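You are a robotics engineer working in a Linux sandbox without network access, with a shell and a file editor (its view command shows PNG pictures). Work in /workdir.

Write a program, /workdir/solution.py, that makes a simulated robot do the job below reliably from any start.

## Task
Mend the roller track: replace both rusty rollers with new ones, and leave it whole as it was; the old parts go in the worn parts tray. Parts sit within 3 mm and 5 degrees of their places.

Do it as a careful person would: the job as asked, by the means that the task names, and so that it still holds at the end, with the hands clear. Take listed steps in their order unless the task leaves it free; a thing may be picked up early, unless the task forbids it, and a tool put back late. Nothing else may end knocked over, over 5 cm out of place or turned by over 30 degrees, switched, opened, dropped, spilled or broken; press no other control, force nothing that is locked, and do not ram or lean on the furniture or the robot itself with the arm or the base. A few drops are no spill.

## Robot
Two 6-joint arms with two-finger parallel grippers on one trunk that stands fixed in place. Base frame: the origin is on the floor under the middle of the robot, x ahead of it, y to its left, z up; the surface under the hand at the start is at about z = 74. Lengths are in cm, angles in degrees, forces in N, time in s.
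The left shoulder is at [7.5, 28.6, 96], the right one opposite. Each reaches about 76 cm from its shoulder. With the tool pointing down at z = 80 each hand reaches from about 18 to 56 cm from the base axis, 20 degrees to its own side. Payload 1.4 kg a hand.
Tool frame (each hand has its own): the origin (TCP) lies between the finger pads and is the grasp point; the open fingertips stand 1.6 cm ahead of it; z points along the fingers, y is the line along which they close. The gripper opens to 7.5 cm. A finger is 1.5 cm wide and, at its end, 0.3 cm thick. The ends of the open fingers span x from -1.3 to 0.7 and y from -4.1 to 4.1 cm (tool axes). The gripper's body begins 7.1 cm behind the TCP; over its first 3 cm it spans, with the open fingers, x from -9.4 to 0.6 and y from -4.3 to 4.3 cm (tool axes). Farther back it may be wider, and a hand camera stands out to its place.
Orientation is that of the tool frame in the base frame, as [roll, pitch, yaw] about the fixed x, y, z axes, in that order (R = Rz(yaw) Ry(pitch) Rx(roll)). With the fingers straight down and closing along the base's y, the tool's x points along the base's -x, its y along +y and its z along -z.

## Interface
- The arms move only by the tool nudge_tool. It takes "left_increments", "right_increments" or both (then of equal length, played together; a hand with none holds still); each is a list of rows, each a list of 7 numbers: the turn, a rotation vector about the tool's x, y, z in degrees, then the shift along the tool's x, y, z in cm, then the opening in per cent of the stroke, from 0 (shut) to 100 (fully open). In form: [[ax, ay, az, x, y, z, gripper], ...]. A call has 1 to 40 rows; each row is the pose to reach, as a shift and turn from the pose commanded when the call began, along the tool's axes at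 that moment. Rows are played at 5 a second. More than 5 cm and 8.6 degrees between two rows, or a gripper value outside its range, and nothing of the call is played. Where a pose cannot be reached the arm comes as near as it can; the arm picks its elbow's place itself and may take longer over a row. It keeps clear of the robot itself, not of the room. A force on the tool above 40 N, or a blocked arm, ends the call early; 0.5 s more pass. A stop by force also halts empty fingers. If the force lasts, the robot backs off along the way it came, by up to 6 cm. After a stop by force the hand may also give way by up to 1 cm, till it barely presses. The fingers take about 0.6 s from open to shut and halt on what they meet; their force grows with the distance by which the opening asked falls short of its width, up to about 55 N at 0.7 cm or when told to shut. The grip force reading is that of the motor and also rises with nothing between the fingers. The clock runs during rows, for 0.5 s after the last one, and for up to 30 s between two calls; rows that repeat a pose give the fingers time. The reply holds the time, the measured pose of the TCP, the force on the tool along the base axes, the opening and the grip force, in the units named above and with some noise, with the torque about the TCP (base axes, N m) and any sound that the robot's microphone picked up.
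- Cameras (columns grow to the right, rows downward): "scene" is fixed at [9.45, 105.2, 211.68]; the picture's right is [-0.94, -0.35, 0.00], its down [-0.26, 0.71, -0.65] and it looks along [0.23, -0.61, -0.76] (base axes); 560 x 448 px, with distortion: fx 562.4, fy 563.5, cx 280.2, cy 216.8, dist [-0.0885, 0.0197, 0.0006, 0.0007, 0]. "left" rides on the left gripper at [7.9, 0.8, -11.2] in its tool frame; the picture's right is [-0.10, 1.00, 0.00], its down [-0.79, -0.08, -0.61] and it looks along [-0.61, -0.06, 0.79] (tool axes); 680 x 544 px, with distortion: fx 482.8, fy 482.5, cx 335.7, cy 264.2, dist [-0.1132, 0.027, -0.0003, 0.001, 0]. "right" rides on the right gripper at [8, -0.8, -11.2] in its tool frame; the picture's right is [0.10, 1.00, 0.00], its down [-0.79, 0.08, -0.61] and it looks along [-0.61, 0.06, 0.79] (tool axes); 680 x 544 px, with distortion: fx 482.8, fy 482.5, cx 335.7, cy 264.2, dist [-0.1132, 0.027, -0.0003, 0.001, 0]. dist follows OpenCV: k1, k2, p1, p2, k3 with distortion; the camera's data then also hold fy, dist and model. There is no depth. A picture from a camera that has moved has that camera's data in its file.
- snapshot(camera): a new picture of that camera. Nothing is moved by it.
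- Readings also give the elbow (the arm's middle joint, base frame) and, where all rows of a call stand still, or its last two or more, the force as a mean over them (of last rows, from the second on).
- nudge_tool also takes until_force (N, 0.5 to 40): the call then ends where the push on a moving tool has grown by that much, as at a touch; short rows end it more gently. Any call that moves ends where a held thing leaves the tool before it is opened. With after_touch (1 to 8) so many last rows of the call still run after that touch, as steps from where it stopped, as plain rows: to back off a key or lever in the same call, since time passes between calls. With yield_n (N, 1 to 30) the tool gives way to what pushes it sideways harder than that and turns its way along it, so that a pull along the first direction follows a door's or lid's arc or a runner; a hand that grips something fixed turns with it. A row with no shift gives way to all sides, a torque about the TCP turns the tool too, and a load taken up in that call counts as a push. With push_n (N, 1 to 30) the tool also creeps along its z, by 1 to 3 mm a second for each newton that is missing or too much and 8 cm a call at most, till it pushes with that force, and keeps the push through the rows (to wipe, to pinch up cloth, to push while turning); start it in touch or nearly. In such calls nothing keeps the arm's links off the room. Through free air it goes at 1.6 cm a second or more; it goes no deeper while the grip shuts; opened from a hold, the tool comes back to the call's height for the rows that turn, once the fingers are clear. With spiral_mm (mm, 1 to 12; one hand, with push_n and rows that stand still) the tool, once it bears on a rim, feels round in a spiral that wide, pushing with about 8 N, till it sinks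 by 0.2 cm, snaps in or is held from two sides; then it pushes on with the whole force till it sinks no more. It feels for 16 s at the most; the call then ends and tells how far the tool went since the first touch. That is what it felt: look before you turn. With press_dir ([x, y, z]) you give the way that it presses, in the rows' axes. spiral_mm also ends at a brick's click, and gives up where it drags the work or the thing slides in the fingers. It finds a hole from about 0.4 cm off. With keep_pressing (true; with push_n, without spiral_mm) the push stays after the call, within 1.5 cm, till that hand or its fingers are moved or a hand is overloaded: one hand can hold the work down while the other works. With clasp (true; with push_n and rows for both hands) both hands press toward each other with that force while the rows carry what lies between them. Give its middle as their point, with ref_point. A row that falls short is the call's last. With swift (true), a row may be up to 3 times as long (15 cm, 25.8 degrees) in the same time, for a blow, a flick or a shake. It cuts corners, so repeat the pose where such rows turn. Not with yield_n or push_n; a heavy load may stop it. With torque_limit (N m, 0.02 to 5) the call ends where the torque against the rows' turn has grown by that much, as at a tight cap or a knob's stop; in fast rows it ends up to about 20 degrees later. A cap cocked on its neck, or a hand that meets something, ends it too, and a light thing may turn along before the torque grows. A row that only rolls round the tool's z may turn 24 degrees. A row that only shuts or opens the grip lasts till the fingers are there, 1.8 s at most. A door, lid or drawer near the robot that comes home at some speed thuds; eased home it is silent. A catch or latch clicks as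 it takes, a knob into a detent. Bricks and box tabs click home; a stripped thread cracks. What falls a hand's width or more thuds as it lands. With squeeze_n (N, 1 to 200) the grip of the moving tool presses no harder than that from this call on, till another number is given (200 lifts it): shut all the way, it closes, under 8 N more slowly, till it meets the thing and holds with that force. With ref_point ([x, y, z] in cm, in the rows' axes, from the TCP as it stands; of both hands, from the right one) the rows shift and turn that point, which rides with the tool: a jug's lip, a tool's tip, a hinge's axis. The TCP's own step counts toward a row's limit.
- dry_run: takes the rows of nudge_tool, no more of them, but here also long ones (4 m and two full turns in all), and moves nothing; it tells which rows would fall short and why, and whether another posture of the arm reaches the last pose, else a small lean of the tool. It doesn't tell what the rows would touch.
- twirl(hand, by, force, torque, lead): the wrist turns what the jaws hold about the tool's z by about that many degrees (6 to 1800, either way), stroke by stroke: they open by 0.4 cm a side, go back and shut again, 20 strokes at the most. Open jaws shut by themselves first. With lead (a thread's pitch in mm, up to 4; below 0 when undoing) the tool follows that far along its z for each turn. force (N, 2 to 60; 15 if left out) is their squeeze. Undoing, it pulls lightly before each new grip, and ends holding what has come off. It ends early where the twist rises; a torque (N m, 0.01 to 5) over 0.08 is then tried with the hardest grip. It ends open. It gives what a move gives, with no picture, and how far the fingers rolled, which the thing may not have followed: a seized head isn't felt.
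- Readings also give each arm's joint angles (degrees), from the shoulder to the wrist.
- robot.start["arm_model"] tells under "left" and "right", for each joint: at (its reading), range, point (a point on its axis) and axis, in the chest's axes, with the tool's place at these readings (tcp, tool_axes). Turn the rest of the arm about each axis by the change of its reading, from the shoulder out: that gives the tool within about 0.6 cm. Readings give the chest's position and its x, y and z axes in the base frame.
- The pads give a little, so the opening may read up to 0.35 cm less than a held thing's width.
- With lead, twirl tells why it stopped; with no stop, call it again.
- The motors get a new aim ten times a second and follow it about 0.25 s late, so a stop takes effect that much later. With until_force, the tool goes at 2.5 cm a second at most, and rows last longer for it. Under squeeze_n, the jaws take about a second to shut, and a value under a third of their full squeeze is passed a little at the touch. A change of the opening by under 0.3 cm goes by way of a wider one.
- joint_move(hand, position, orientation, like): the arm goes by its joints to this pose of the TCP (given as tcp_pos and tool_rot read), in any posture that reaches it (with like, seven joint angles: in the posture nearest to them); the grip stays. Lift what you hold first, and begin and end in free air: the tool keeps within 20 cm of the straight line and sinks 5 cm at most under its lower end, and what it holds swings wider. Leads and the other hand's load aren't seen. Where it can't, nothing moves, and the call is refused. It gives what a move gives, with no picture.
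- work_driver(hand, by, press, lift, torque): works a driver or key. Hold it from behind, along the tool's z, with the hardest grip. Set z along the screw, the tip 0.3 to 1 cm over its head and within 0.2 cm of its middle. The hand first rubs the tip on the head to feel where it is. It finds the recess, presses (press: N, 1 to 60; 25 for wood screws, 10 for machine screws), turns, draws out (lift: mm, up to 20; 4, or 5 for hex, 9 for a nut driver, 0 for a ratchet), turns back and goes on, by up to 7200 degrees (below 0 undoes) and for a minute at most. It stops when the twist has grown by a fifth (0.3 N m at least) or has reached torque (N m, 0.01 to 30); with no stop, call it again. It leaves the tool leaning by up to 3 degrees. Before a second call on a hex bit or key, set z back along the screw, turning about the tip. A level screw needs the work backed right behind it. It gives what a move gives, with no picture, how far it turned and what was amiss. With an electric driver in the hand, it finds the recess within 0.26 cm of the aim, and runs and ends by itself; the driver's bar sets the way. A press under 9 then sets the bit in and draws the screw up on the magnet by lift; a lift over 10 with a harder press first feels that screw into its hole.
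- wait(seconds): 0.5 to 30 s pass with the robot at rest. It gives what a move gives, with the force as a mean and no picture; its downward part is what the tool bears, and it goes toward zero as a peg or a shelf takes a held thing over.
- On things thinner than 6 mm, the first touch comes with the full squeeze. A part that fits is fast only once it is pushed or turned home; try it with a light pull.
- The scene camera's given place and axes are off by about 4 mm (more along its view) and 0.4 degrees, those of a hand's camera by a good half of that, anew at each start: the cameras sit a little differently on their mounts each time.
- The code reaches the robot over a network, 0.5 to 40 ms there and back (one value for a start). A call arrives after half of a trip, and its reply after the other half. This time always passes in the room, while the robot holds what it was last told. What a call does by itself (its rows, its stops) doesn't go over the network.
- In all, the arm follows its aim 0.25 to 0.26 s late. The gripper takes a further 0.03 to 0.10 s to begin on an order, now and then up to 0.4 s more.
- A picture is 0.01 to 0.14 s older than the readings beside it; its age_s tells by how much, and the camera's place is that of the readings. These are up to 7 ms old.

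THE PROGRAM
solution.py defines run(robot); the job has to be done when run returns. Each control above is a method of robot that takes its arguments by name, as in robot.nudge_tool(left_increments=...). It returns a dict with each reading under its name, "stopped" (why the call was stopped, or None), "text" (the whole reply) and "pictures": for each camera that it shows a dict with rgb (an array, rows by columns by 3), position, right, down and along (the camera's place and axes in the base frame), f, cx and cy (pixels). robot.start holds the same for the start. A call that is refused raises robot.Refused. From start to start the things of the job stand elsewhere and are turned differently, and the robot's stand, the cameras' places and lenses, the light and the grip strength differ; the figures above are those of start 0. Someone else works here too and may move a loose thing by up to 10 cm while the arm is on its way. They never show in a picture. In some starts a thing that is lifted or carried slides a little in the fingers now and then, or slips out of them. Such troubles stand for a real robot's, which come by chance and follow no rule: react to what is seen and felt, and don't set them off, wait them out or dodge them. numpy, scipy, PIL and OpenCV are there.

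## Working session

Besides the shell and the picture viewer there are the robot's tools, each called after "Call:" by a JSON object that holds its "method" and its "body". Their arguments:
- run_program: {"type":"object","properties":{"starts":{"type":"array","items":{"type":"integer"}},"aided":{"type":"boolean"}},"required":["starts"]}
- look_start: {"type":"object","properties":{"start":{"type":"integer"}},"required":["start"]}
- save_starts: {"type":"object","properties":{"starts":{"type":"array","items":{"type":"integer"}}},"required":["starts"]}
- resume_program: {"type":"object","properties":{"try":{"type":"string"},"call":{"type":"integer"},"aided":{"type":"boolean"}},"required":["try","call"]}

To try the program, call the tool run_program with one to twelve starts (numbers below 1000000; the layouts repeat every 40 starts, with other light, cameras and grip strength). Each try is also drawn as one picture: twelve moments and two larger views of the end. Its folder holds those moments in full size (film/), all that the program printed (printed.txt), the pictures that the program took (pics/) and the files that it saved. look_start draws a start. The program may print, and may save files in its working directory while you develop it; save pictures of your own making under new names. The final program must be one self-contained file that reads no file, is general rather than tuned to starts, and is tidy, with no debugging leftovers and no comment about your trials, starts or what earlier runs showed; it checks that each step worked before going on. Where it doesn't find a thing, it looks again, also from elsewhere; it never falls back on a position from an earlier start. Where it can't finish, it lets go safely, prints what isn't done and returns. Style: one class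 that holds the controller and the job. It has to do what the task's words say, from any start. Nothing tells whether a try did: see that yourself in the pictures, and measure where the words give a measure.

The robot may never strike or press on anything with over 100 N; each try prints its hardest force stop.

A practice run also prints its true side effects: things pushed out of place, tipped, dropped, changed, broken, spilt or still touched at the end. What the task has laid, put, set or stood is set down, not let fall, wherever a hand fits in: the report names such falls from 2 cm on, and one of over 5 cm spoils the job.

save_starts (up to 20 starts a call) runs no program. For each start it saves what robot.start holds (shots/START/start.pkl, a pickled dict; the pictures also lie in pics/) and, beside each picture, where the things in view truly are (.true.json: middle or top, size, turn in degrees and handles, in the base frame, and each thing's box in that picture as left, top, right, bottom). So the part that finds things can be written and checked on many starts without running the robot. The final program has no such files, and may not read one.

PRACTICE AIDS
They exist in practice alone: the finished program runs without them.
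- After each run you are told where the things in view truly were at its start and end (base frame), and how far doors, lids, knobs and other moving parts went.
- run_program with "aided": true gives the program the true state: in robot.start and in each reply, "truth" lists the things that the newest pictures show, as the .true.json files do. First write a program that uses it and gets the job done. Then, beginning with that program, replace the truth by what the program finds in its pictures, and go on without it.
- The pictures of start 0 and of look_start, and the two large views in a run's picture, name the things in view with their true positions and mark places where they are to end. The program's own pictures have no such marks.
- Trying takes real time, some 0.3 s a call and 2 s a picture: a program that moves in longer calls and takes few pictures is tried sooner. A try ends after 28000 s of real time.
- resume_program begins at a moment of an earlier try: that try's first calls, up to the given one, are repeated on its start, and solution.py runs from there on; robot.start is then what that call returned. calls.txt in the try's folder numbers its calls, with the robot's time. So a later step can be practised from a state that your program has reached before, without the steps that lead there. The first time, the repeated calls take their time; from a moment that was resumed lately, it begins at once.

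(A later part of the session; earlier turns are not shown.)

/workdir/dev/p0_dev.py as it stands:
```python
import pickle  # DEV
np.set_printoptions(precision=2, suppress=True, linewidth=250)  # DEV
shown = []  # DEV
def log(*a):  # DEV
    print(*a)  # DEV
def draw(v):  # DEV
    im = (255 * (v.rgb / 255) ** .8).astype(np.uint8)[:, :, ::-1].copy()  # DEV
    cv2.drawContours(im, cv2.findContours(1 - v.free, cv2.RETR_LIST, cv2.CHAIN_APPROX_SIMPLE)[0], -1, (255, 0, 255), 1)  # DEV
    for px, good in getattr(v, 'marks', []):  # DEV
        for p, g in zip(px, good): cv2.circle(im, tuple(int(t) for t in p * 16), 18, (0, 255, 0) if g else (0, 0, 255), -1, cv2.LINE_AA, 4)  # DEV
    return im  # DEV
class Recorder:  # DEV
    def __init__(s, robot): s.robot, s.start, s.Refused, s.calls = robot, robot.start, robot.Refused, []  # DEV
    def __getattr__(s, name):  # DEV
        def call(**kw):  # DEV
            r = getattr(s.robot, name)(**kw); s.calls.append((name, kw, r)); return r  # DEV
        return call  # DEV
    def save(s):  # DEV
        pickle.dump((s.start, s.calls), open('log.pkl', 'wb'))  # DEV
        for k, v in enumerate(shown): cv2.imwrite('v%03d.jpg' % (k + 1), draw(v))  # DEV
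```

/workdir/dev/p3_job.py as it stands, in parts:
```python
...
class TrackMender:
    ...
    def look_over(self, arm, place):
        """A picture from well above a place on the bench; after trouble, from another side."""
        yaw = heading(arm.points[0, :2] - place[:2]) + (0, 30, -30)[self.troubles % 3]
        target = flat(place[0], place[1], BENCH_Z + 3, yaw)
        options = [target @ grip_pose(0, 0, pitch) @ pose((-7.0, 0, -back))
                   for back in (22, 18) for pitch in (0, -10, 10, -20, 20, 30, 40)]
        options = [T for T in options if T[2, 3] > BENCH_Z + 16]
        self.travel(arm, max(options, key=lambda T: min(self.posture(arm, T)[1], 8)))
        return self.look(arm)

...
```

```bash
                try:
                    view = self.look_over(hand, np.array(place, float))
                except Trouble:
                    if self.reading['stopped'] or hand.load:
                        raise
                    break
                T = spot(hand, view)
                log('search', what, place, None if T is None else T[:3, 3])  # DEV
                if T is None:
                    break
                if apart(T[:3, 3], place) < 8:
                    return T
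                place = T[:2, 3]
        raise Trouble(f'{what} was not found')

    def held(self, arm):
        return placed(arm.load.model, self.tool(arm) @ inverse(arm.load.grip)) if arm.load else []

    def track_model(self):
        return track_model(self.slots, (FAR,) if self.loose_rail else (NEAR, FAR))

    def fit_track(self, arm, view, model, T, doubt, reach):
        about = pose(self.tool(arm)[:3, 3])
        lean = 1.2 if arm.levelled else 3.0
        found = fit(view, placed(model, inverse(about) @ T), about, [doubt, doubt, 0.5, lean, lean, 3 * doubt],
                    reach, self.held(arm))
        log('  track', len(shown), found.d, 'sup %.2f %d' % (found.support, found.count))  # DEV
        return found.T @ inverse(about) @ T if found.support > 0.42 and found.count > 50 else None

    def anchor(self, arm, view, seen):
        """Takes the track's seen pose as the measure of how this hand's readings err."""
        fix = self.track @ inverse(seen)
        view.T = fix @ view.T
        arm.error, arm.levelled = gap(arm.read @ arm.mount, fix @ self.tool(arm)), True

    def see_track(self, arm):
        view = self.look(arm)
        for shift, reach in ((0 * X, 32), (0 * X, 60), (X, 40), (-X, 40), (Y, 40), (-Y, 40)):
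            seen = self.fit_track(arm, view, self.track_model(), self.track @ pose(1.5 * shift), 0.8, reach)
            if seen is not None:
                self.anchor(arm, view, seen)
                return view
        arm.levelled = False
        raise Trouble('the track is not where it was')

    def spot_track(self, arm, view):
        for T in matches(view, TEAL, 6.5, (17, 1.2), (-RAIL_Y, RAIL_Y), 0.2)[:4]:
            T = facing(shifted(T, -6.5 * Z), -Y)
            slots = self.slots or slot_paints(view, T)
            model = self.track_model() if self.slots else track_model(slots, (NEAR, FAR))
            seen = self.fit_track(arm, view, model, T, 1.2, 30)
            if seen is None:
                continue
            about = pose(self.tool(arm)[:3, 3])
            level = about @ pose(R=turn(np.cross(seen[:3, 2], Z), np.degrees(1))) @ inverse(about) @ seen
            if self.track is None or apart(level[:3, 3], self.track[:3, 3]) > 3.5 or not self.slots:
                self.track = flat(level[0, 3], level[1, 3], BENCH_Z, heading(level[:3, 0]))
            self.anchor(arm, view, seen)
            self.note_bench(view)
            self.seen_slots = slot_paints(view, self.track)
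            return self.track
        return None

    def find_track(self, arm):
        self.search('the track', self.spot_track, (42, -6) if self.track is None else self.track[:2, 3], arm)

    def note_bench(self, view):
        self.bench[from_above(view, view.bench, 0) > 0.6] = 1

    def spot_tray(self, arm, view):
        for T in matches(view, RED, 2.5, TRAY_HALF, least=0.15)[:2]:
            fits = [fit(view, tray_model(), T @ flat(0, 0, -2.5, yaw), [2, 2, 0.4, 1, 1, 6], 45, self.held(arm))
                    for yaw in (0, 90)]
            found = max(fits, key=lambda f: f.support * f.count)
            log('  tray', len(shown), found.d, 'sup %.2f %d' % (found.support, found.count), found.sigma)  # DEV
            if found.support > 0.5 and found.count > 30:
                return facing(found.T, arm.points[0] - found.T[:3, 3])
        return None

    def fit_part(self, view, part, doubt, reach):
        """A loose part's pose near the one it is thought to have, or None."""
        roll = 5 if part.paint == TEAL else 0.01
        found = fit(view, part.model, part.T, [doubt, doubt, doubt, roll, 4 * doubt, 4 * doubt], reach,
                    placed(self.track_model(), self.track))
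        log('  part', len(shown), found.T[:3, 3], found.d, 'sup %.2f %d' % (found.support, found.count))  # DEV
        found.T = found.T if part.paint == TEAL else upright(found.T)
        return found

    def loose_parts(self, view, paint):
        """The poses of all parts of that kind in view that don't sit in the track."""
        seats = [slot_pose(slot) for slot, there in enumerate(self.slots) if there == paint] + [rail_pose(FAR)]
        half, height = ((17, 1.1), 2.0) if paint == TEAL else ((7, 1.3 if paint == STEEL else 1.8), 3.5)
        taken, out = [(self.track @ seat)[:3, 3] for seat in seats], []
        for T in matches(view, paint, height, half):
            if any(apart(T[:3, 3], p) < 2 for p in taken):
                continue
            part = make_part(paint, shifted(T, -0.8 * Z))
            found = self.fit_part(view, part, 1.5, 30)
            if (found.support > 0.62 and found.count > 40 and 0 < found.T[2, 3] - BENCH_Z < 11
                    and all(np.linalg.norm(found.T[:3, 3] - p) > 2.5 for p in taken)):
                out.append(found.T)
                taken.append(found.T[:3, 3])
        return out

    def see_load(self, arm, view):
        """Measures how the part lies in the fingers, in which it may have slid."""
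        part, others = arm.load, placed(self.track_model(), self.track)
        spread = [0.5, 0.1, 0.4, 1.0 if part.paint == TEAL else 0.01, 3, 0.5]
        best = None
        for along, pitch in [(0, 0)] + [(a, p) for p in (0, 7, -7, 15, -15) for a in (0, 1, -1, 2.2, -2.2)][1:]:
            T = self.tool(arm) @ inverse(part.grip) @ pose(along * X, turn(Y, pitch))
            found = fit(view, part.model, T, spread, 32, others)
            if best is None or found.support * found.count > best.support * best.count:
                best = found
            if best.support > 0.6:
                break
        log('  load', best.d, 'sup %.2f %d' % (best.support, best.count), best.sigma, (along, pitch))  # DEV
        if best.support > 0.35 and best.count > 15:
            part.grip = inverse(best.T) @ self.tool(arm)

    def see_both(self, arm):
        self.see_load(arm, self.see_track(arm))
        return self.carried(arm)

    def sits(self, view, paint, seat):
        """Whether the picture shows such a part sitting at this pose in the track."""
        part = make_part(paint, self.track @ seat)
        found = self.fit_part(view, part, 0.5, 30)
        ends = np.outer([-1, 1], X) * (PIN_X if paint == TEAL else AXLE)
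        off = apply(inverse(part.T) @ found.T, ends) - ends
        log('  sits', off.ravel())  # DEV
        return found.support > 0.4 and np.abs(off).max() < 0.6

    # ---- taking hold

    def headroom(self, T):
        """How far the hand's camera and body are above the bench and the track at this tool pose."""
        points = apply(T, [[x, y, z] for x, z in ((10, -10), (11.3, -12), (0.8, -6.4), (-9.4, -7.1)) for y in (-3, 3)])
        return (points[:, 2] - BENCH_Z - 7 * within(points, self.track, (18, 11))).min()

    def plan(self, arm, part, goals):
        """The best way for this hand to hold a part so as to reach it and its goals: (merit, part's pose, grip)."""
        rail, options = part.paint == TEAL, []
        for T in [part.T] + ([] if part.seat is not None and not rail else [part.T @ flat(0, 0, 0, 180)]):
            for k, pitch in enumerate((20, 14, 26, 8, 0) if rail else (30, 25, 35, 20, 42, 12)):
                grip = grip_pose(3.7, 0.9, pitch) if rail else grip_pose(0, 0.3, pitch)
                tools = [P @ grip for P in [T, shifted(T, 8 * Z)] + [facing(G, T[:3, 0]) if rail else G for G in goals]]
                room = min(min(self.posture(arm, P)[1], 6 * self.headroom(P)) for P in tools)
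                options.append((min(room, 12) - 0.5 * k, T, grip))
                if room > 12:
                    break
        return max(options, key=lambda option: option[0])

    def slot_goals(self, slot):
        return [self.track @ P for P in (slot_pose(slot), slot_pose(slot, 9, 4, 13), slot_pose(slot, 7, 9, 13))]

    def locate(self, arm, part):
        if part.seat is not None:
            self.see_track(arm)
            return
        view = self.look(arm)
        for doubt, reach in ((0.6, 30), (1.5, 70)):
            found = self.fit_part(view, part, doubt, reach)
            if found.support > 0.5 and found.count > 20:
                part.T = found.T
                return
        raise Trouble('the part is not where it was')

    def pick(self, arm, part, T, grip):
        log('PICK', arm.name, part.paint, T[:3, 3], heading(T[:3, 0]), grip[:3, 3], np.degrees(np.arcsin(grip[2, 0])))  # DEV
        part.T, arm.opening = T, part.width + 2.3
        self.travel(arm, shifted(part.T @ grip, 7.5 * Z))
        self.locate(arm, part)
        for _ in range(3):
            self.move(arm, shifted(part.T @ grip, 3.6 * Z))
            self.locate(arm, part)
            if apart((part.T @ grip)[:3, 3], self.tool(arm)[:3, 3]) < 0.7:
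                break
        self.move(arm, part.T @ grip, step=1.0, touch=True)
        if self.tool(arm)[2, 3] - (part.T @ grip)[2, 3] > 1.2:
            raise Trouble('the fingers met something on their way down')
        self.set_fingers(arm, 0)
        if abs(self.width(arm) - part.width) > 0.35:
            raise Trouble('the fingers did not close on the part')
        held = inverse(part.T) @ self.tool(arm)
        part.grip = grip_pose(held[0, 3], held[2, 3], -np.degrees(np.arcsin(held[2, 0])))
        arm.load = part

    def lift(self, arm, height):
        arm.lift = arm.load.weight
        self.move(arm, shifted(self.aimed(arm), height * Z), step=0.8)

    # ---- the rail

    def free_spot(self, arm, part, grip):
        """The nearest pose at which a part lies on clear bench and the hand can put it there, or None."""
        room = self.bench * ~within(GRID, self.track, (19, 13.4))
        half, height = ((18, 2.0), RAIL_HALF[2]) if part.paint == TEAL else ((10, 4), RADIUS)
        options = []
        for twist in (0, -12, 12, -25, 25):
            yaw = heading(part.T[:3, 0]) + twist
            kernel = stamp(yaw, half)
            clear = cv2.filter2D(room, -1, kernel / kernel.sum(), borderType=cv2.BORDER_CONSTANT) > 0.99
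            options += [(apart(p, part.T[:3, 3]) + 0.3 * abs(twist), yaw, *p) for p in GRID[:, ::4][clear[:, ::4]]]
        tried = []
        for _, yaw, x, y, z in sorted(options):
            if len(tried) < 25 and all(apart((x, y), p) > 2.5 for p in tried):
                tried.append((x, y))
                T = flat(x, y, z + height, yaw)
                if self.headroom(T @ grip) > 1 and all(self.posture(arm, shifted(T, up * Z) @ grip)[1] > 3 for up in (0, 11)):
                    return T
        return None

    def take_rail(self):
        part = make_part(TEAL, self.track @ rail_pose(), rail_pose())
        arm, (_, T, grip) = self.best_hand(part, [])
        part.T = T
        for x, y in ((0, -16), (0, 16), (12, -16), (12, 16), (-12, -16), (-12, 16), (26, 0)):
            if self.free_spot(arm, part, grip) is not None:
                break
            self.note_bench(self.look_over(arm, apply(self.track, (x, y, 0))))
        else:
            raise Trouble('there is no room to lay the rail down')
        self.pick(arm, part, T, grip)
        self.loose_rail, part.seat = part, None
        self.lift(arm, 4)

    def best_hand(self, part, goals):
        """The right hand if it has room enough, else the one that has more, with its plan."""
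        best = None
        for arm in (self.right, self.left):
            plan = self.plan(arm, part, goals)
            if best is None or plan[0] > best[1][0]:
                best = arm, plan
            if plan[0] > 3:
                break
        return best

    def lay_aside(self, arm):
        part = arm.load
        for _ in range(3):
            T = self.free_spot(arm, part, part.grip)
            if T is None:
                break
            log('LAY', inverse(self.track)[:3] @ T[:, 3], heading(T[:3, 0]) - heading(self.track[:3, 0]))  # DEV
            self.travel(arm, shifted(T, 9 * Z) @ part.grip)
            view = self.look(arm)
            self.see_load(arm, view)
            things = from_above(view, np.isin(view.label, (WOOD, RED, RUST)), 2) > 0.5
            if things[within(GRID, T, (17, 1.5))].mean() < 0.03:
                self.carry(arm, T, pose(1.0 * Z), step=1.5, hold=0, touch=True)
                arm.lift = 0.0
                self.carry(arm, T, pose(), step=0.35, touch=True)
                part.T = self.tool(arm) @ inverse(part.grip)
                part.T = flat(part.T[0, 3], part.T[1, 3], T[2, 3], heading(part.T[:3, 0]))
                self.release(arm, part.width + 1.6)
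                return
            self.bench[things] = 0
        raise Trouble('there is no room to lay the part down')

    def fetch_rail(self):
        part = self.loose_rail

        def spot(arm, view):
            return min(self.loose_parts(view, TEAL), key=lambda T: apart(T[:3, 3], part.T[:3, 3]), default=None)

        part.T = facing(self.search('the rail', spot, part.T[:2, 3]), part.T[:3, 0])
        arm, (_, T, grip) = self.best_hand(part, [self.track @ rail_pose(NEAR, up) for up in (0, 6)])
        self.pick(arm, part, T, grip)
        self.lift(arm, 3)

    def seat_rail(self, arm):
        """Lowers the rail onto its two pins; if it stays on their tips, it is wriggled till they find the holes."""
        part = arm.load
        seat = facing(self.track @ rail_pose(), (self.tool(arm) @ inverse(part.grip))[:3, 0])
        holes = np.outer([-PIN_X, PIN_X], X)

        def heights():
            off = apply(inverse(seat) @ self.track @ self.carried(arm), holes) - holes
            log('  holes', off.ravel())  # DEV
            return off[:, 2]

        self.travel(arm, seat @ pose(5.5 * Z) @ part.grip)
        for _ in range(6):
            self.see_both(arm)
            self.carry(arm, seat, pose(3.0 * Z), step=1.0)
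            self.see_both(arm)
            heights()  # DEV
            self.carry(arm, seat, pose(0.9 * Z), step=0.5, hold=0, touch=True)
            heights()  # DEV
            arm.lift = 0.0
            self.carry(arm, seat, pose(0.5 * Z), step=0.2, touch=True)
            if heights().max() > 0.6:
                self.carry(arm, seat, *[flat(0.6 * np.sin(k * np.pi / 16), 0, 0.8, 1.6 * (-1) ** (k // 2))
                                        for k in range(32)], pose(0.5 * Z), touch=True)
            if heights().min() < 0.6:
                arm.lift = -1.0
                self.carry(arm, seat, pose(), step=0.3, touch=True)
                self.see_both(arm)
                if heights().max() < 0.45:
                    break
            arm.lift = part.weight
            self.carry(arm, seat, pose(1.5 * Z), pose(4.5 * Z), step=0.8)
        else:
            raise Trouble('the rail does not go onto its pins')
        self.release(arm, part.width + 2.0)
        view = self.see_track(arm)
        part.T = seat
        if not self.sits(view, TEAL, inverse(self.track) @ seat):
            raise Trouble('the rail does not sit on its pins')
        self.loose_rail = None

    # ---- the rollers

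    def draw_out(self, arm, slot):
        """Raises the roller's near end over the bar and draws its far axle out from under the rail."""
        arm.lift = 0.8 * arm.load.weight
        self.carry(arm, self.track, slot_pose(slot, 9.05, 3.9, 6), slot_pose(slot, 8.95, 4.0, 13), step=0.45, hold=1,
                   touch=True)
        self.back_out(arm, slot)

    def back_out(self, arm, slot):
        arm.lift = arm.load.weight
        self.carry(arm, self.track, slot_pose(slot, 6.8, 4.1, 13), step=0.45, hold=1, touch=True)
        if apply(self.carried(arm), -AXLE * X)[1] > BAR_IN - 0.2:
            raise Trouble('the roller does not come free')
        self.carry(arm, self.track, slot_pose(slot, 6.8, 8, 13), step=1.2)

    def take_roller(self, slot, onward=None):
        part = make_part(self.slots[slot], self.track @ slot_pose(slot), slot_pose(slot))
        goals = self.slot_goals(slot) + ([] if onward is None else self.slot_goals(onward))
        _, T, grip = self.plan(self.right, part, goals)
        self.pick(self.right, part, T, grip)
        self.slots[slot], part.seat, part.slot = None, None, onward
        self.draw_out(self.right, slot)

    def fetch_roller(self, paint, near):
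        def spot(arm, view):
            poses = [T for T in self.loose_parts(view, paint) if not self.in_tray(T)]
            return min(poses, key=lambda T: apart(T[:3, 3], near), default=None)

        part = make_part(paint, self.search('a roller', spot, near))
        empty = [slot for slot in range(4, -1, -1) if self.slots[slot] is None]
        options = []
        for slot in ([None] if paint == RUST else []) + empty:
            arm, plan = self.best_hand(part, [self.tray_goal(0)] if slot is None else self.slot_goals(slot))
            options.append((plan[0], slot, arm, plan))
            log('option', slot, arm.name, plan[0])  # DEV
            if plan[0] > 3:
                break
        _, part.slot, arm, (_, T, grip) = max(options, key=lambda option: option[0])
        if not arm.levelled:
            self.spares_near = part.T[:2, 3]
            return self.find_track(arm)
        self.pick(arm, part, T, grip)
        if self.strays:
            self.strays.pop()
        else:
            self.spares_near = part.T[:2, 3]
        self.lift(arm, 3)

    def insert(self, arm):
        """Slides the far axle into its slot under the rail, feeling for it if need be, and lowers the near end."""
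        part, slot = arm.load, arm.load.slot

        def tips():
            off = apply(self.carried(arm), [-AXLE * X, AXLE * X]) - [(slot - 2) * SPACING, 0, 0]
            log('  tips', off.ravel())  # DEV
            return off

        self.travel(arm, self.track @ slot_pose(slot, 6.8, 9.5, 13) @ part.grip)
        for _ in range(5):
            self.see_both(arm)
            self.carry(arm, self.track, slot_pose(slot, 6.5, 4.6, 13), step=1.0)
            self.see_both(arm)
            tips()  # DEV
            self.carry(arm, self.track, slot_pose(slot, 7.3, 4.05, 13), slot_pose(slot, 8.9, 4.0, 13), step=0.4, touch=True)
            if tips()[0, 1] < 8.3:
                centre = slot_pose(slot, 8.8, 4.0, 13)
                spiral = [turn(np.cos(k * np.pi / 4) * Z + np.sin(k * np.pi / 4) * Y, 0.8 + k / 14) for k in range(28)]
                self.carry(arm, self.track, *[centre @ pose(R=R) for R in spiral], centre, touch=True)
            self.see_both(arm)
            if tips()[0, 1] > 8.3:
                arm.lift = 0.0
                self.carry(arm, self.track, slot_pose(slot, 9.1, 3.95, 12), slot_pose(slot, 9.15, 3.9, 6),
                           slot_pose(slot, 9.15), step=0.4, touch=True)
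                self.see_both(arm)
                if np.abs(tips()[:, 2] - AXLE_Z).max() < 0.45:
                    break
                self.draw_out(arm, slot)
            else:
                self.back_out(arm, slot)
        else:
            raise Trouble('the roller does not go into its slot')
        self.strays.append((part.paint, (self.track @ slot_pose(slot))[:2, 3]))
        self.release(arm, part.width + 1.8)
        if not self.sits(self.see_track(arm), part.paint, slot_pose(slot)):
            raise Trouble('the roller does not sit in its slot')
        self.strays.pop()
        self.slots[slot] = part.paint

    def in_tray(self, T):
        return self.tray is not None and within(T[:3, 3], self.tray, TRAY_HALF - 1) and T[2, 3] < BENCH_Z + 4.5

    def tray_goal(self, lane):
        return self.tray @ pose((0, lane, TRAY_FLOOR + RADIUS))

    def find_tray(self):
        self.tray = self.search('the tray', self.spot_tray, (42, -40) if self.tray is None else self.tray[:2, 3],
                                self.right)

    def see_tray(self, arm, view):
        found = fit(view, tray_model(), self.tray, [1, 1, 0.4, 1, 1, 3], 45, self.held(arm))
        log('  tray', len(shown), found.d, 'sup %.2f %d' % (found.support, found.count), found.sigma)  # DEV
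        if found.support > 0.5 and found.count > 15 and found.sigma[:2].max() < 0.5:
            self.tray = found.T
            return True
        return False

    def free_lane(self, view):
        """The middle of the widest strip of the tray in which no roller lies."""
        rust = (from_above(view, view.label == RUST, 3.0) > 0.5) & within(GRID, self.tray, TRAY_HALF - 0.5)
        if rust.sum() < 30:
            return None
        low, high = np.percentile(apply(inverse(self.tray), GRID[rust])[:, 1], [3, 97])
        lane = (high + TRAY_HALF[1]) / 2 if low + high < 0 else (low - TRAY_HALF[1]) / 2
        return np.clip(lane, -5, 5)

    def discard(self, arm):
        part, lane = arm.load, self.lane
        for _ in range(4):
            self.travel(arm, shifted(self.tray_goal(lane), 7.5 * Z) @ part.grip)
            view, before = self.look(arm), self.tray
            self.see_load(arm, view)
            if not self.see_tray(arm, view):
                self.find_tray()
            elif apart(before[:3, 3], self.tray[:3, 3]) < 2:
                break
        else:
            raise Trouble('the tray cannot be made out')
        goal = self.tray_goal(lane)
        self.carry(arm, goal, pose(5 * Z), pose(Z), step=1.5, hold=0, touch=True)
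        arm.lift = 0.0
        self.carry(arm, goal, pose(), step=0.35, touch=True)
        if (self.tool(arm) @ inverse(part.grip))[2, 3] > goal[2, 3] + 1.5:
            self.lift(arm, 7)
            self.lane = -lane
            raise Trouble('the roller met something in the tray')
        self.release(arm, part.width + 1.0)
        self.discarded += 1
        self.tray_known = False

    def check_tray(self):
        def spot(arm, view):
            T = self.spot_tray(arm, view)
            if T is not None:
                self.tray = T
                self.lane = self.free_lane(view) or 3.8
                log('lane', self.lane, [T[:3, 3] for T in self.loose_parts(view, RUST) if self.in_tray(T)])  # DEV
            return T

        self.search('the tray', spot, (42, -40) if self.tray is None else self.tray[:2, 3], self.right)
        self.tray_known = True

    # ---- the job

    def survey(self):
        self.find_track(self.right)
        if None in self.seen_slots:
            raise Trouble('not all rollers of the track are in view')
        self.slots = self.seen_slots
        self.worn = [slot for slot, paint in enumerate(self.slots) if paint == RUST]
        self.tray_known = False
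        log('slots', self.slots)  # DEV

    def next_step(self):
        """Does what the state of things calls for; False when nothing is left to do."""
        if self.slots is None:
            self.survey()
            return True
        arm = next((arm for arm in self.arms if arm.load), None)
        empty = [slot for slot, paint in enumerate(self.slots) if paint is None]
        fresh = [slot for slot in self.worn if self.slots[slot] == STEEL and empty and slot < empty[-1]]
        mended = self.slots == [STEEL] * 5
        if not (arm or self.right).levelled:
            self.find_track(arm or self.right)
        elif arm and arm.load.paint == TEAL:
            self.seat_rail(arm) if mended else self.lay_aside(arm)
        elif arm:
            self.discard(arm) if arm.load.slot is None else self.insert(arm)
        elif not self.tray_known:
            self.check_tray()
        elif self.strays:
            self.fetch_roller(*self.strays[-1])
        elif not mended and not self.loose_rail:
            self.take_rail()
        elif RUST in self.slots:
            self.take_roller(self.slots.index(RUST))
        elif fresh:
            self.take_roller(fresh[0], empty[-1])
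        elif empty:
            self.fetch_roller(STEEL, self.spares_near)
        elif self.loose_rail:
            self.fetch_rail()
        else:
            return False
        return True

    def recover(self):
        """Notes a part that has left the fingers, and brings empty hands up."""
        for arm in self.arms:
            part = arm.load
            if part and self.width(arm) < part.width - 0.8:
                part.T = self.tool(arm) @ inverse(part.grip)
                arm.load, arm.lift = None, 0.0
                if part.paint != TEAL:
                    self.strays.append((part.paint, part.T[:2, 3]))
            if not arm.load and self.tool(arm)[2, 3] < CROSSING_Z - 1:
                self.set_fingers(arm, min(7.5, self.width(arm) + 1.5))
                self.move(arm, shifted(self.aimed(arm), 6 * Z), step=1.5)

    def mend(self):
        while self.troubles < 6:
            try:
                if not self.next_step():
                    break
            except Trouble as trouble:
                print('Trouble:', trouble)
                self.troubles += 1
                self.recover()
        for arm in self.arms:
            if not arm.parked:
                self.park(arm)
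        print('END', self.slots, self.loose_rail is None, self.discarded, self.troubles)


def run(robot):
    robot = Recorder(robot)  # DEV
    try:  # DEV
        TrackMender(robot).mend()
    finally:  # DEV
        robot.save()  # DEV
E
python3 - <<'E'
s=open('p1_geom.py').read()
s=s.replace('''def angles(R):''','''def rotation(axes):
    """The rotation whose columns are nearest to these three axes."""
    return Rotation.from_matrix(np.transpose(axes)).as_matrix()


def angles(R):''')
open('p1_geom.py','w').write(s)
s=open('p2_vis.py').read()
s=s.replace("""    axes = np.array([picture[key] for key in ('right', 'down', 'along')], float).T
""","")
s=s.replace("Rotation.from_matrix(axes).as_matrix()","rotation([picture[key] for key in ('right', 'down', 'along')])")
s+='''def slot_paints(view, track):
    """What the picture shows in each of the track's slots: RUST, STEEL or None."""
    paints = []
    for slot in range(5):
        pixels = project(view, apply(track @ slot_pose(slot), np.mgrid[-6:6:13j, -1:1:5j, 1:1:1j].reshape(3, -1).T))
        seen = sample(view.clear, pixels) > 0
        share = {paint: sample(material(view, paint), pixels)[seen].sum() / max(seen.sum(), 8) for paint in (RUST, STEEL)}
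        paints.append(max(share, key=share.get) if max(share.values()) > 0.3 else None)
    return paints


'''
open('p2_vis.py','w').write(s)
E
cat > mk.sh <<'E'
cd /workdir/dev; cat p1_geom.py p2_vis.py p0_dev.py p3_job.py $@ > ../solution.py; python3 -c "
import sys;sys.path.insert(0,'/workdir');import solution"
E
cat > rp.py <<'E'
# offline replay of a run's log with the current solution.py
import sys,glob,pickle,os,numpy as np
sys.path.insert(0,'/workdir')
import solution as S
class Replay:
    class Refused(Exception):pass
    def __init__(s,d): s.start,s.calls=pickle.load(open(d+'/log.pkl','rb'));s.k=0
    def __getattr__(s,name):
        def call(**kw):
            if s.k>=len(s.calls): raise SystemExit('log ends')
            n,k,r=s.calls[s.k];s.k+=1
            if n!=name: raise SystemExit('diverged at %d'%s.k)
            return r
        return call
if __name__=='__main__':
    os.makedirs('/workdir/tmp/rp',exist_ok=True);os.chdir('/workdir/tmp/rp')
    S.run(Replay(glob.glob('/workdir/runs/'+sys.argv[1]+'*')[0]))
E
sh mk.sh; python3 rp.py 006 2>&1 | tail -8
```

```text
23:    return SimpleNamespace(rgb=rgb, label=label, bench=bench & ~steel, steel=steel, free=free,
24-                           clear=free, K=K, dist=np.array(picture.get('dist', np.zeros(5)), float),
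25-                           T=pose(picture['position'], Rotation.from_matrix(axes).as_matrix()))
26-
    self.recover()
    ~~~~~~~~~~~~^^
  File "/workdir/solution.py", line 1250, in recover
    self.move(arm, shifted(self.aimed(arm), 6 * Z), step=1.5)
    ~~~~~~~~~^^^^^^^^^^^^^^^^^^^^^^^^^^^^^^^^^^^^^^^^^^^^^^^^
  File "/workdir/solution.py", line 655, in move
    raise Trouble(f'the {arm.name} hand cannot reach there')
solution.Trouble: the right hand cannot reach there
```

```bash
cd /workdir/dev; sed -i 's/pose((-7.0, 0, -back))/pose((7.0, 0, -back))/' p3_job.py; sh mk.sh; wc -l ../solution.py
```

```text
1272 ../solution.py
```

Call:
{"method": "run_program", "body": {"starts": [0,1,2]}}

```text
start 0: the program crashed; ended at 626 s after 316 calls; force stops 0; side effects: none; picture: runs/007_start0/film.png
truly, at the start (base frame, cm): track frame middle [49.2, -9.3, 77.0], turned -91.0 degrees; track roller middle [49.5, 3.9, 77.8], turned -91.0 degrees; track roller middle [40.3, 25.2, 76.8], turned -14.0 degrees; track roller middle [49.2, -9.3, 77.8], turned -91.0 degrees; track roller middle [46.7, 23.6, 76.8], turned -14.0 degrees; track roller middle [48.9, -22.5, 77.8], turned -91.0 degrees; guide rail middle [40.3, -9.1, 79.8], turned -91.0 degrees; guide rail middle [58.0, -9.6, 79.8], turned -91.0 degrees; rusty roller middle [49.4, -2.7, 77.8], turned -91.0 degrees; rusty roller middle [49.0, -15.9, 77.8], turned -91.0 degrees; worn parts tray top [45.9, -44.0, 74.4], turned -99.0 degrees; roller rest middle [49.9, 22.7, 75.6], turned -14.0 degrees; worn parts tray middle [45.9, -44.0, 76.0], turned -99.0 degrees
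truly, at the end (base frame, cm): track frame middle [49.2, -9.3, 77.0], turned -91.0 degrees; track roller middle [49.5, 3.8, 77.8], turned -91.0 degrees; track roller middle [34.9, -29.7, 76.0], turned -113.0 degrees; track roller middle [49.2, -9.4, 77.8], turned -91.0 degrees; track roller middle [46.6, 23.5, 76.8], turned -14.0 degrees; track roller middle [48.9, -22.6, 77.8], turned -91.0 degrees; guide rail middle [34.0, 5.6, 75.2], turned -91.0 degrees; guide rail middle [58.1, -9.6, 79.8], turned -91.0 degrees; rusty roller middle [45.7, -48.4, 76.4], turned -99.0 degrees; rusty roller middle [46.7, -41.4, 76.4], turned -98.0 degrees; worn parts tray top [45.9, -44.0, 74.4], turned -99.0 degrees; worn parts tray middle [45.9, -44.0, 76.0], turned -99.0 degrees; roller rest middle [49.9, 22.7, 75.6], turned -14.0 degrees
w 3.86
  track 109 [ 0.11 -0.3  -0.06  0.01 -0.01 -0.28] sup 0.79 203
  load [-0.28 -0.02  0.32 -0.   -0.35 -0.2 ] sup 0.34 12 [0.05 0.03 0.03 0.01 0.26 0.24] (-2.2, -15)
  tips [-0.38  7.98  4.04 -0.1  -9.65  8.55]
  move r t 621.7 at [ 47.47 -14.13  80.56] off [ 0.63  0.24  0.52  0.83 -1.32  0.09] lag [0.14 0.3  0.32 0.93 0.37 0.07] F [3.1, 0.3, -2.9] w 3.86
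  move r t 623.5 at [ 46.83 -14.3   83.93] off [-0.02  0.07  0.    0.25 -0.01  0.12] lag [ 0.01  0.07 -0.12  0.16  0.26  0.01] F [0.5, 0.3, -3.9] w 3.86
Trouble: the roller does not go into its slot
STOPPED t: 625.7
left_tcp_pos: [26.23, 40.4, 100.31]
left_tool_rot: [-179.3, -1.1, -154.7]
left_ft_force: [0.4, 0.8, 0.2]
left_torque: [0.0, -0.02, -0.04]
left_grip_width: 7.5
left_finger_force: 0.2
left_joint angles: [-27.3, 1.0, 0.0, 98.6, 81.6, 89.4, -2.0]
left_elbow: [8.2, 31.1, 122.39]
right_tcp_pos: [38.84, -26.96, 93.48]
right_tool_rot: [177.9, 21.6, 168.9]
right_ft_force: [-0.4, 1.0, 0.8]
right_torque: [0.02, 0.06, 0.0]
right_grip_width: 0.0
right_finger_force: 38.3
right_joint angles: [5.3, 3.2, 0.0, 111.8, 43.7, 93.9, 15.3]
right_elbow: [9.4, -29.71, 122.41]
right joints allow a turn about the tool's z of: [100.0, -140.0]
chest position: [-0.01, -0.01, 95.98]
chest axes: [[1.0, -0.0001, -0.0001], [0.0001, 1.0, 0.0], [0.0001, 0.0, 1.0]]
stopped in row 9 (right hand): the held thing left the tool; the commanded pose is now the measured one
Traceback (most recent call last):
  File "solution.py", line 1270, in run
    TrackMender(robot).mend()
    ~~~~~~~~~~~~~~~~~~~~~~~^^
  File "solution.py", line 1263, in mend
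    self.park(arm)
    ~~~~~~~~~^^^^^
  File "solution.py", line 682, in park
    self.travel(arm, self.parking(arm))
    ~~~~~~~~~~~^^^^^^^^^^^^^^^^^^^^^^^^
  File "solution.py", line 673, in travel
    self.move(arm, *path, T, step=3.0 if arm.load else 4.0)
    ~~~~~~~~~^^^^^^^^^^^^^^^^^^^^^^^^^^^^^^^^^^^^^^^^^^^^^^
  File "solution.py", line 657, in move
    self.play(arm, aims, hold)
    ~~~~~~~~~^^^^^^^^^^^^^^^^^
  File "solution.py", line 645, in play
    raise Trouble(f'the {arm.name} arm stopped: {self.reading["stopped"]}')
<run_path>.Trouble: the right arm stopped: stopped in row 9 (right hand): the held thing left the tool; the commanded pose is now the measured one

start 1: the program crashed; ended at 145 s after 83 calls; force stops 0; side effects: none; picture: runs/007_start1/film.png
truly, at the start (base frame, cm): track frame middle [37.3, 2.5, 77.0], turned -104.0 degrees; track roller middle [40.6, 15.3, 77.8], turned -104.0 degrees; track roller middle [33.5, 39.3, 76.8], turned 12.0 degrees; track roller middle [37.3, 2.5, 77.8], turned -104.0 degrees; track roller middle [40.0, 40.7, 76.8], turned 12.0 degrees; track roller middle [34.1, -10.3, 77.8], turned -104.0 degrees; guide rail middle [28.8, 4.7, 79.8], turned -104.0 degrees; guide rail middle [45.9, 0.3, 79.8], turned -104.0 degrees; rusty roller middle [39.0, 8.9, 77.8], turned -104.0 degrees; rusty roller middle [35.7, -3.9, 77.8], turned -104.0 degrees; worn parts tray top [37.8, -34.0, 74.4], turned -82.0 degrees; worn parts tray middle [37.8, -34.0, 76.0], turned -82.0 degrees; roller rest middle [43.3, 41.5, 75.6], turned 12.0 degrees
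truly, at the end (base frame, cm): track frame middle [37.3, 2.5, 77.0], turned -104.0 degrees; track roller middle [40.6, 15.2, 77.8], turned -104.0 degrees; track roller middle [33.5, 39.3, 76.8], turned 12.0 degrees; track roller middle [37.3, 2.4, 77.8], turned -104.0 degrees; track roller middle [40.0, 40.7, 76.8], turned 12.0 degrees; track roller middle [34.1, -10.4, 77.8], turned -104.0 degrees; guide rail middle [25.4, 20.1, 75.2], turned -104.0 degrees; guide rail middle [45.9, 0.3, 79.8], turned -104.0 degrees; rusty roller middle [38.5, -38.2, 76.4], turned -82.0 degrees; rusty roller middle [37.6, -31.4, 76.4], turned -82.0 degrees; worn parts tray top [37.8, -34.0, 74.4], turned -82.0 degrees; roller rest middle [43.3, 41.5, 75.6], turned 12.0 degrees; worn parts tray middle [37.8, -34.0, 76.0], turned -82.0 degrees; parts bin middle [76.2, 50.0, 80.2], turned -90.0 degrees
rch a roller [39.2 40.5] [39.03 41.13 76.42]
option 3 left 12.0
PICK left 7 [39.03 41.13 76.42] 102.98102215528095 [0.  0.  0.3] -29.999999999999996
Trouble: the left hand cannot reach there
  move l t 138.0 at [28.64 42.73 97.24] off [-0.1  -0.08 -0.21 -0.18  0.38  0.2 ] lag [-0.06 -0.14 -0.35  0.09 -0.04 -0.27] F [0.0, 0.2, -0.7] w 6.2
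  part 25 [41.82 13.13 76.37] [-0.21  0.08 -0.33  0.   -2.02  1.67] sup 0.76 25
  part 25 [68.96 20.87 76.37] [-0.37  0.79 -0.33 -0.   -3.6   5.54] sup 0.38 15
  part 25 [39.19 40.99 76.42] [-1.04 -0.03 -0.28 -0.    4.45  1.14] sup 0.80 76
  part 25 [ 83.57 -35.5   78.17] [ 0.5   0.03  1.47  0.    3.94 -0.01] sup 0.71 17
  part 25 [34.64 38.94 70.83] [ 0.03  1.7  -5.87  0.   -4.32 -3.29] sup 0.69 57
  part 25 [79.77 16.62 74.53] [ 0.88  1.11 -2.17  0.    4.9  -0.67] sup 0.35 18
  part 25 [56.74 -5.23 74.64] [-0.09  1.29 -2.06  0.    1.68  1.05] sup 0.57 13
  part 25 [ 65.78 -15.66  75.92] [-0.39 -0.63 -0.78 -0.   -0.55  0.99] sup 0.27 13
search a roller [39.2 40.5] [39.19 40.99 76.42]
option 3 left 12.0
PICK left 7 [39.19 40.99 76.42] 107.1409552228861 [0.  0.  0.3] -29.999999999999996
  move l t 142.0 at [39.39 41.17 84.41] off [ 0.2   0.19  0.19  0.24 -0.48 -0.26] lag [ 0.15  0.05  0.43 -0.15 -0.06  0.47] F [0.1, 0.7, 1.3] w 6.2
  part 26 [39.03 41.11 76.2 ] [ 0.13  0.11 -0.24  0.   -2.04 -2.69] sup 0.41 23
  part 26 [38.32 40.53 76.69] [-0.17  0.97  0.28 -0.   -5.36  3.96] sup 0.22 12
Trouble: the part is not where it was
  move l t 144.9 at [39.21 40.98 90.25] off [ 0.02  0.01  0.02 -0.09 -0.1  -0.18] lag [ 0.05 -0.04  0.1  -0.11  0.11  0.26] F [1.2, -0.6, -0.9] w 7.5
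Traceback (most recent call last):
  File "solution.py", line 1270, in run
    TrackMender(robot).mend()
    ~~~~~~~~~~~~~~~~~~~~~~~^^
  File "solution.py", line 1263, in mend
    self.park(arm)
    ~~~~~~~~~^^^^^
  File "solution.py", line 682, in park
    self.travel(arm, self.parking(arm))
    ~~~~~~~~~~~^^^^^^^^^^^^^^^^^^^^^^^^
  File "solution.py", line 673, in travel
    self.move(arm, *path, T, step=3.0 if arm.load else 4.0)
    ~~~~~~~~~^^^^^^^^^^^^^^^^^^^^^^^^^^^^^^^^^^^^^^^^^^^^^^
  File "solution.py", line 655, in move
    raise Trouble(f'the {arm.name} hand cannot reach there')
<run_path>.Trouble: the left hand cannot reach there

start 2: the program ran to its end; ended at 282 s after 163 calls; force stops 0; side effects: track roller is still touched; picture: runs/007_start2/film.png
truly, at the start (base frame, cm): track frame middle [34.0, -6.5, 77.0], turned -93.0 degrees; track roller middle [34.5, 6.6, 77.8], turned -93.0 degrees; track roller middle [28.5, 23.4, 76.8], turned 22.0 degrees; track roller middle [34.0, -6.5, 77.8], turned -93.0 degrees; track roller middle [34.6, 25.9, 76.8], turned 22.0 degrees; track roller middle [33.4, -19.7, 77.8], turned -93.0 degrees; guide rail middle [25.1, -6.2, 79.8], turned -93.0 degrees; guide rail middle [42.8, -6.9, 79.8], turned -93.0 degrees; rusty roller middle [34.3, 0.0, 77.8], turned -93.0 degrees; rusty roller middle [33.7, -13.1, 77.8], turned -93.0 degrees; worn parts tray top [39.7, -40.0, 74.4], turned -102.0 degrees; roller rest middle [37.7, 27.1, 75.6], turned 22.0 degrees; worn parts tray middle [39.7, -40.0, 76.0], turned -102.0 degrees; leaflet middle [71.0, -2.8, 87.3], turned -107.0 degrees
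truly, at the end (base frame, cm): track frame middle [34.0, -6.5, 77.0], turned -93.0 degrees; track roller middle [34.5, 6.6, 77.8], turned -93.0 degrees; track roller middle [28.5, 23.4, 76.8], turned 22.0 degrees; track roller middle [34.0, -6.6, 77.8], turned -93.0 degrees; track roller middle [27.6, 42.2, 95.1], turned 112.0 degrees; track roller middle [33.4, -19.8, 77.8], turned -93.0 degrees; guide rail middle [50.4, -5.3, 75.2], turned -92.0 degrees; guide rail middle [42.8, -6.9, 79.8], turned -93.0 degrees; rusty roller middle [39.1, -43.9, 76.4], turned -102.0 degrees; rusty roller middle [40.6, -37.1, 76.4], turned -102.0 degrees; worn parts tray top [39.7, -40.0, 74.4], turned -102.0 degrees; roller rest middle [37.7, 27.0, 75.6], turned 21.0 degrees; worn parts tray middle [39.7, -40.0, 76.0], turned -102.0 degrees
 [ 0.34 -1.9  -0.1  -1.48  0.54  0.32] sup 0.52 128
search the track [40.38 -4.99] [41.33  5.12 74.  ]
  move l t 251.6 at [38.24 11.47 98.89] off [-0.14 -0.01 -0.11  0.22  0.28 -0.11] lag [-0.15 -0.07 -0.18 -0.1  -0.05 -0.03] F [-1.5, 1.6, -3.2] w 3.92
search the track [41.33  5.12] None
  move l t 254.6 at [27.84 -0.46 97.44] off [-0.49 -0.17 -0.01 -0.41 -0.04 -0.11] lag [-0.64  0.69 -1.    0.73  0.13 -0.56] F [0.6, -1.3, -1.5] w 3.92
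  track 60 [-1.92  0.21 -0.02  0.83  0.68  0.83] sup 0.09 39
  track 60 [ 1.72  2.07  1.12  0.13  4.27 -0.14] sup 0.40 141
search the track (28, -11) None
  move l t 258.5 at [50.33  5.28 92.11] off [ 0.35  0.31 -0.44  0.14 -0.01  0.44] lag [ 0.44 -0.67  0.19  0.4  -0.12  0.06] F [-4.8, 2.0, -2.5] w 3.92
  track 61 [-0.01  0.02  0.34 -0.44  0.6   1.63] sup 0.31 110
  track 61 [ 0.21 -0.03  0.14 -1.91 -0.47  0.08] sup 0.08 30
  track 61 [ 1.33 -0.38  0.04 -0.32 -0.55 -2.04] sup 0.11 33
  track 61 [ 0.15 -0.59  0.53 -1.36  0.45  1.74] sup 0.38 75
search the track (56, -11) None
  move l t 263.2 at [35.55 36.2  99.13] off [-0.12  0.21  0.13  0.2  -0.01  0.39] lag [ 0.32  0.23 -0.01 -0.19 -0.19 -0.07] F [1.1, -0.8, -3.0] w 3.92
  track 62 [ 1.76  0.49  0.29  2.04 -2.02 -2.32] sup 0.44 204
search the track (42, 33) [39.1 -4.6 74. ]
  move l t 267.5 at [36.45  5.58 97.26] off [-0.11 -0.23 -0.19 -0.03  0.01 -0.19] lag [-0.34 -0.17 -0.17  0.35  0.   -0.15] F [-1.3, 0.1, -3.0] w 3.92
  track 63 [ 1.29 -0.62  0.26 -0.14 -0.88 -2.82] sup 0.12 46
  track 63 [ 0.98 -1.45 -0.1  -0.82  2.29  0.74] sup 0.56 131
search the track [39.1 -4.6] [41.46  6.1  74.  ]
  move l t 270.2 at [38.41 12.46 99.17] off [0.03 0.06 0.17 0.45 0.16 0.19] lag [-0.02 -0.38  0.9  -0.88 -0.31 -0.21] F [0.2, 0.6, -2.1] w 3.92
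search the track [41.46  6.1 ] None
  move l t 274.5 at [21.57 35.81 99.11] off [ 0.04  0.16  0.11  0.65 -0.07 -0.32] lag [-0.14  0.09  0.16 -0.05 -0.61  0.18] F [0.9, 0.8, -1.7] w 3.92
search the track (28, 33) None
  move l t 278.2 at [46.13 37.6  97.32] off [-0.29 -0.2  -0.13  0.14  0.25 -0.21] lag [-0.28  0.55 -1.18  0.41 -0.19 -0.04] F [-2.3, -0.5, -3.3] w 3.92
  track 66 [ 1.31 -1.78  0.35 -0.43 -0.18 -0.72] sup 0.27 63
  track 66 [ 1.06 -0.45  0.63 -1.73 -2.42  0.52] sup 0.21 65
search the track (56, 33) None
Trouble: the left hand cannot reach there
  move l t 282.2 at [ 25.94  41.98 100.06] off [-0.06 -0.02  0.06 -0.08 -0.1   0.01] lag [ 0.1   0.18 -0.04 -0.1   0.12  0.09] F [1.0, 1.0, -1.4] w 3.92
END [7, None, 7, None, 7] False 2 6
```

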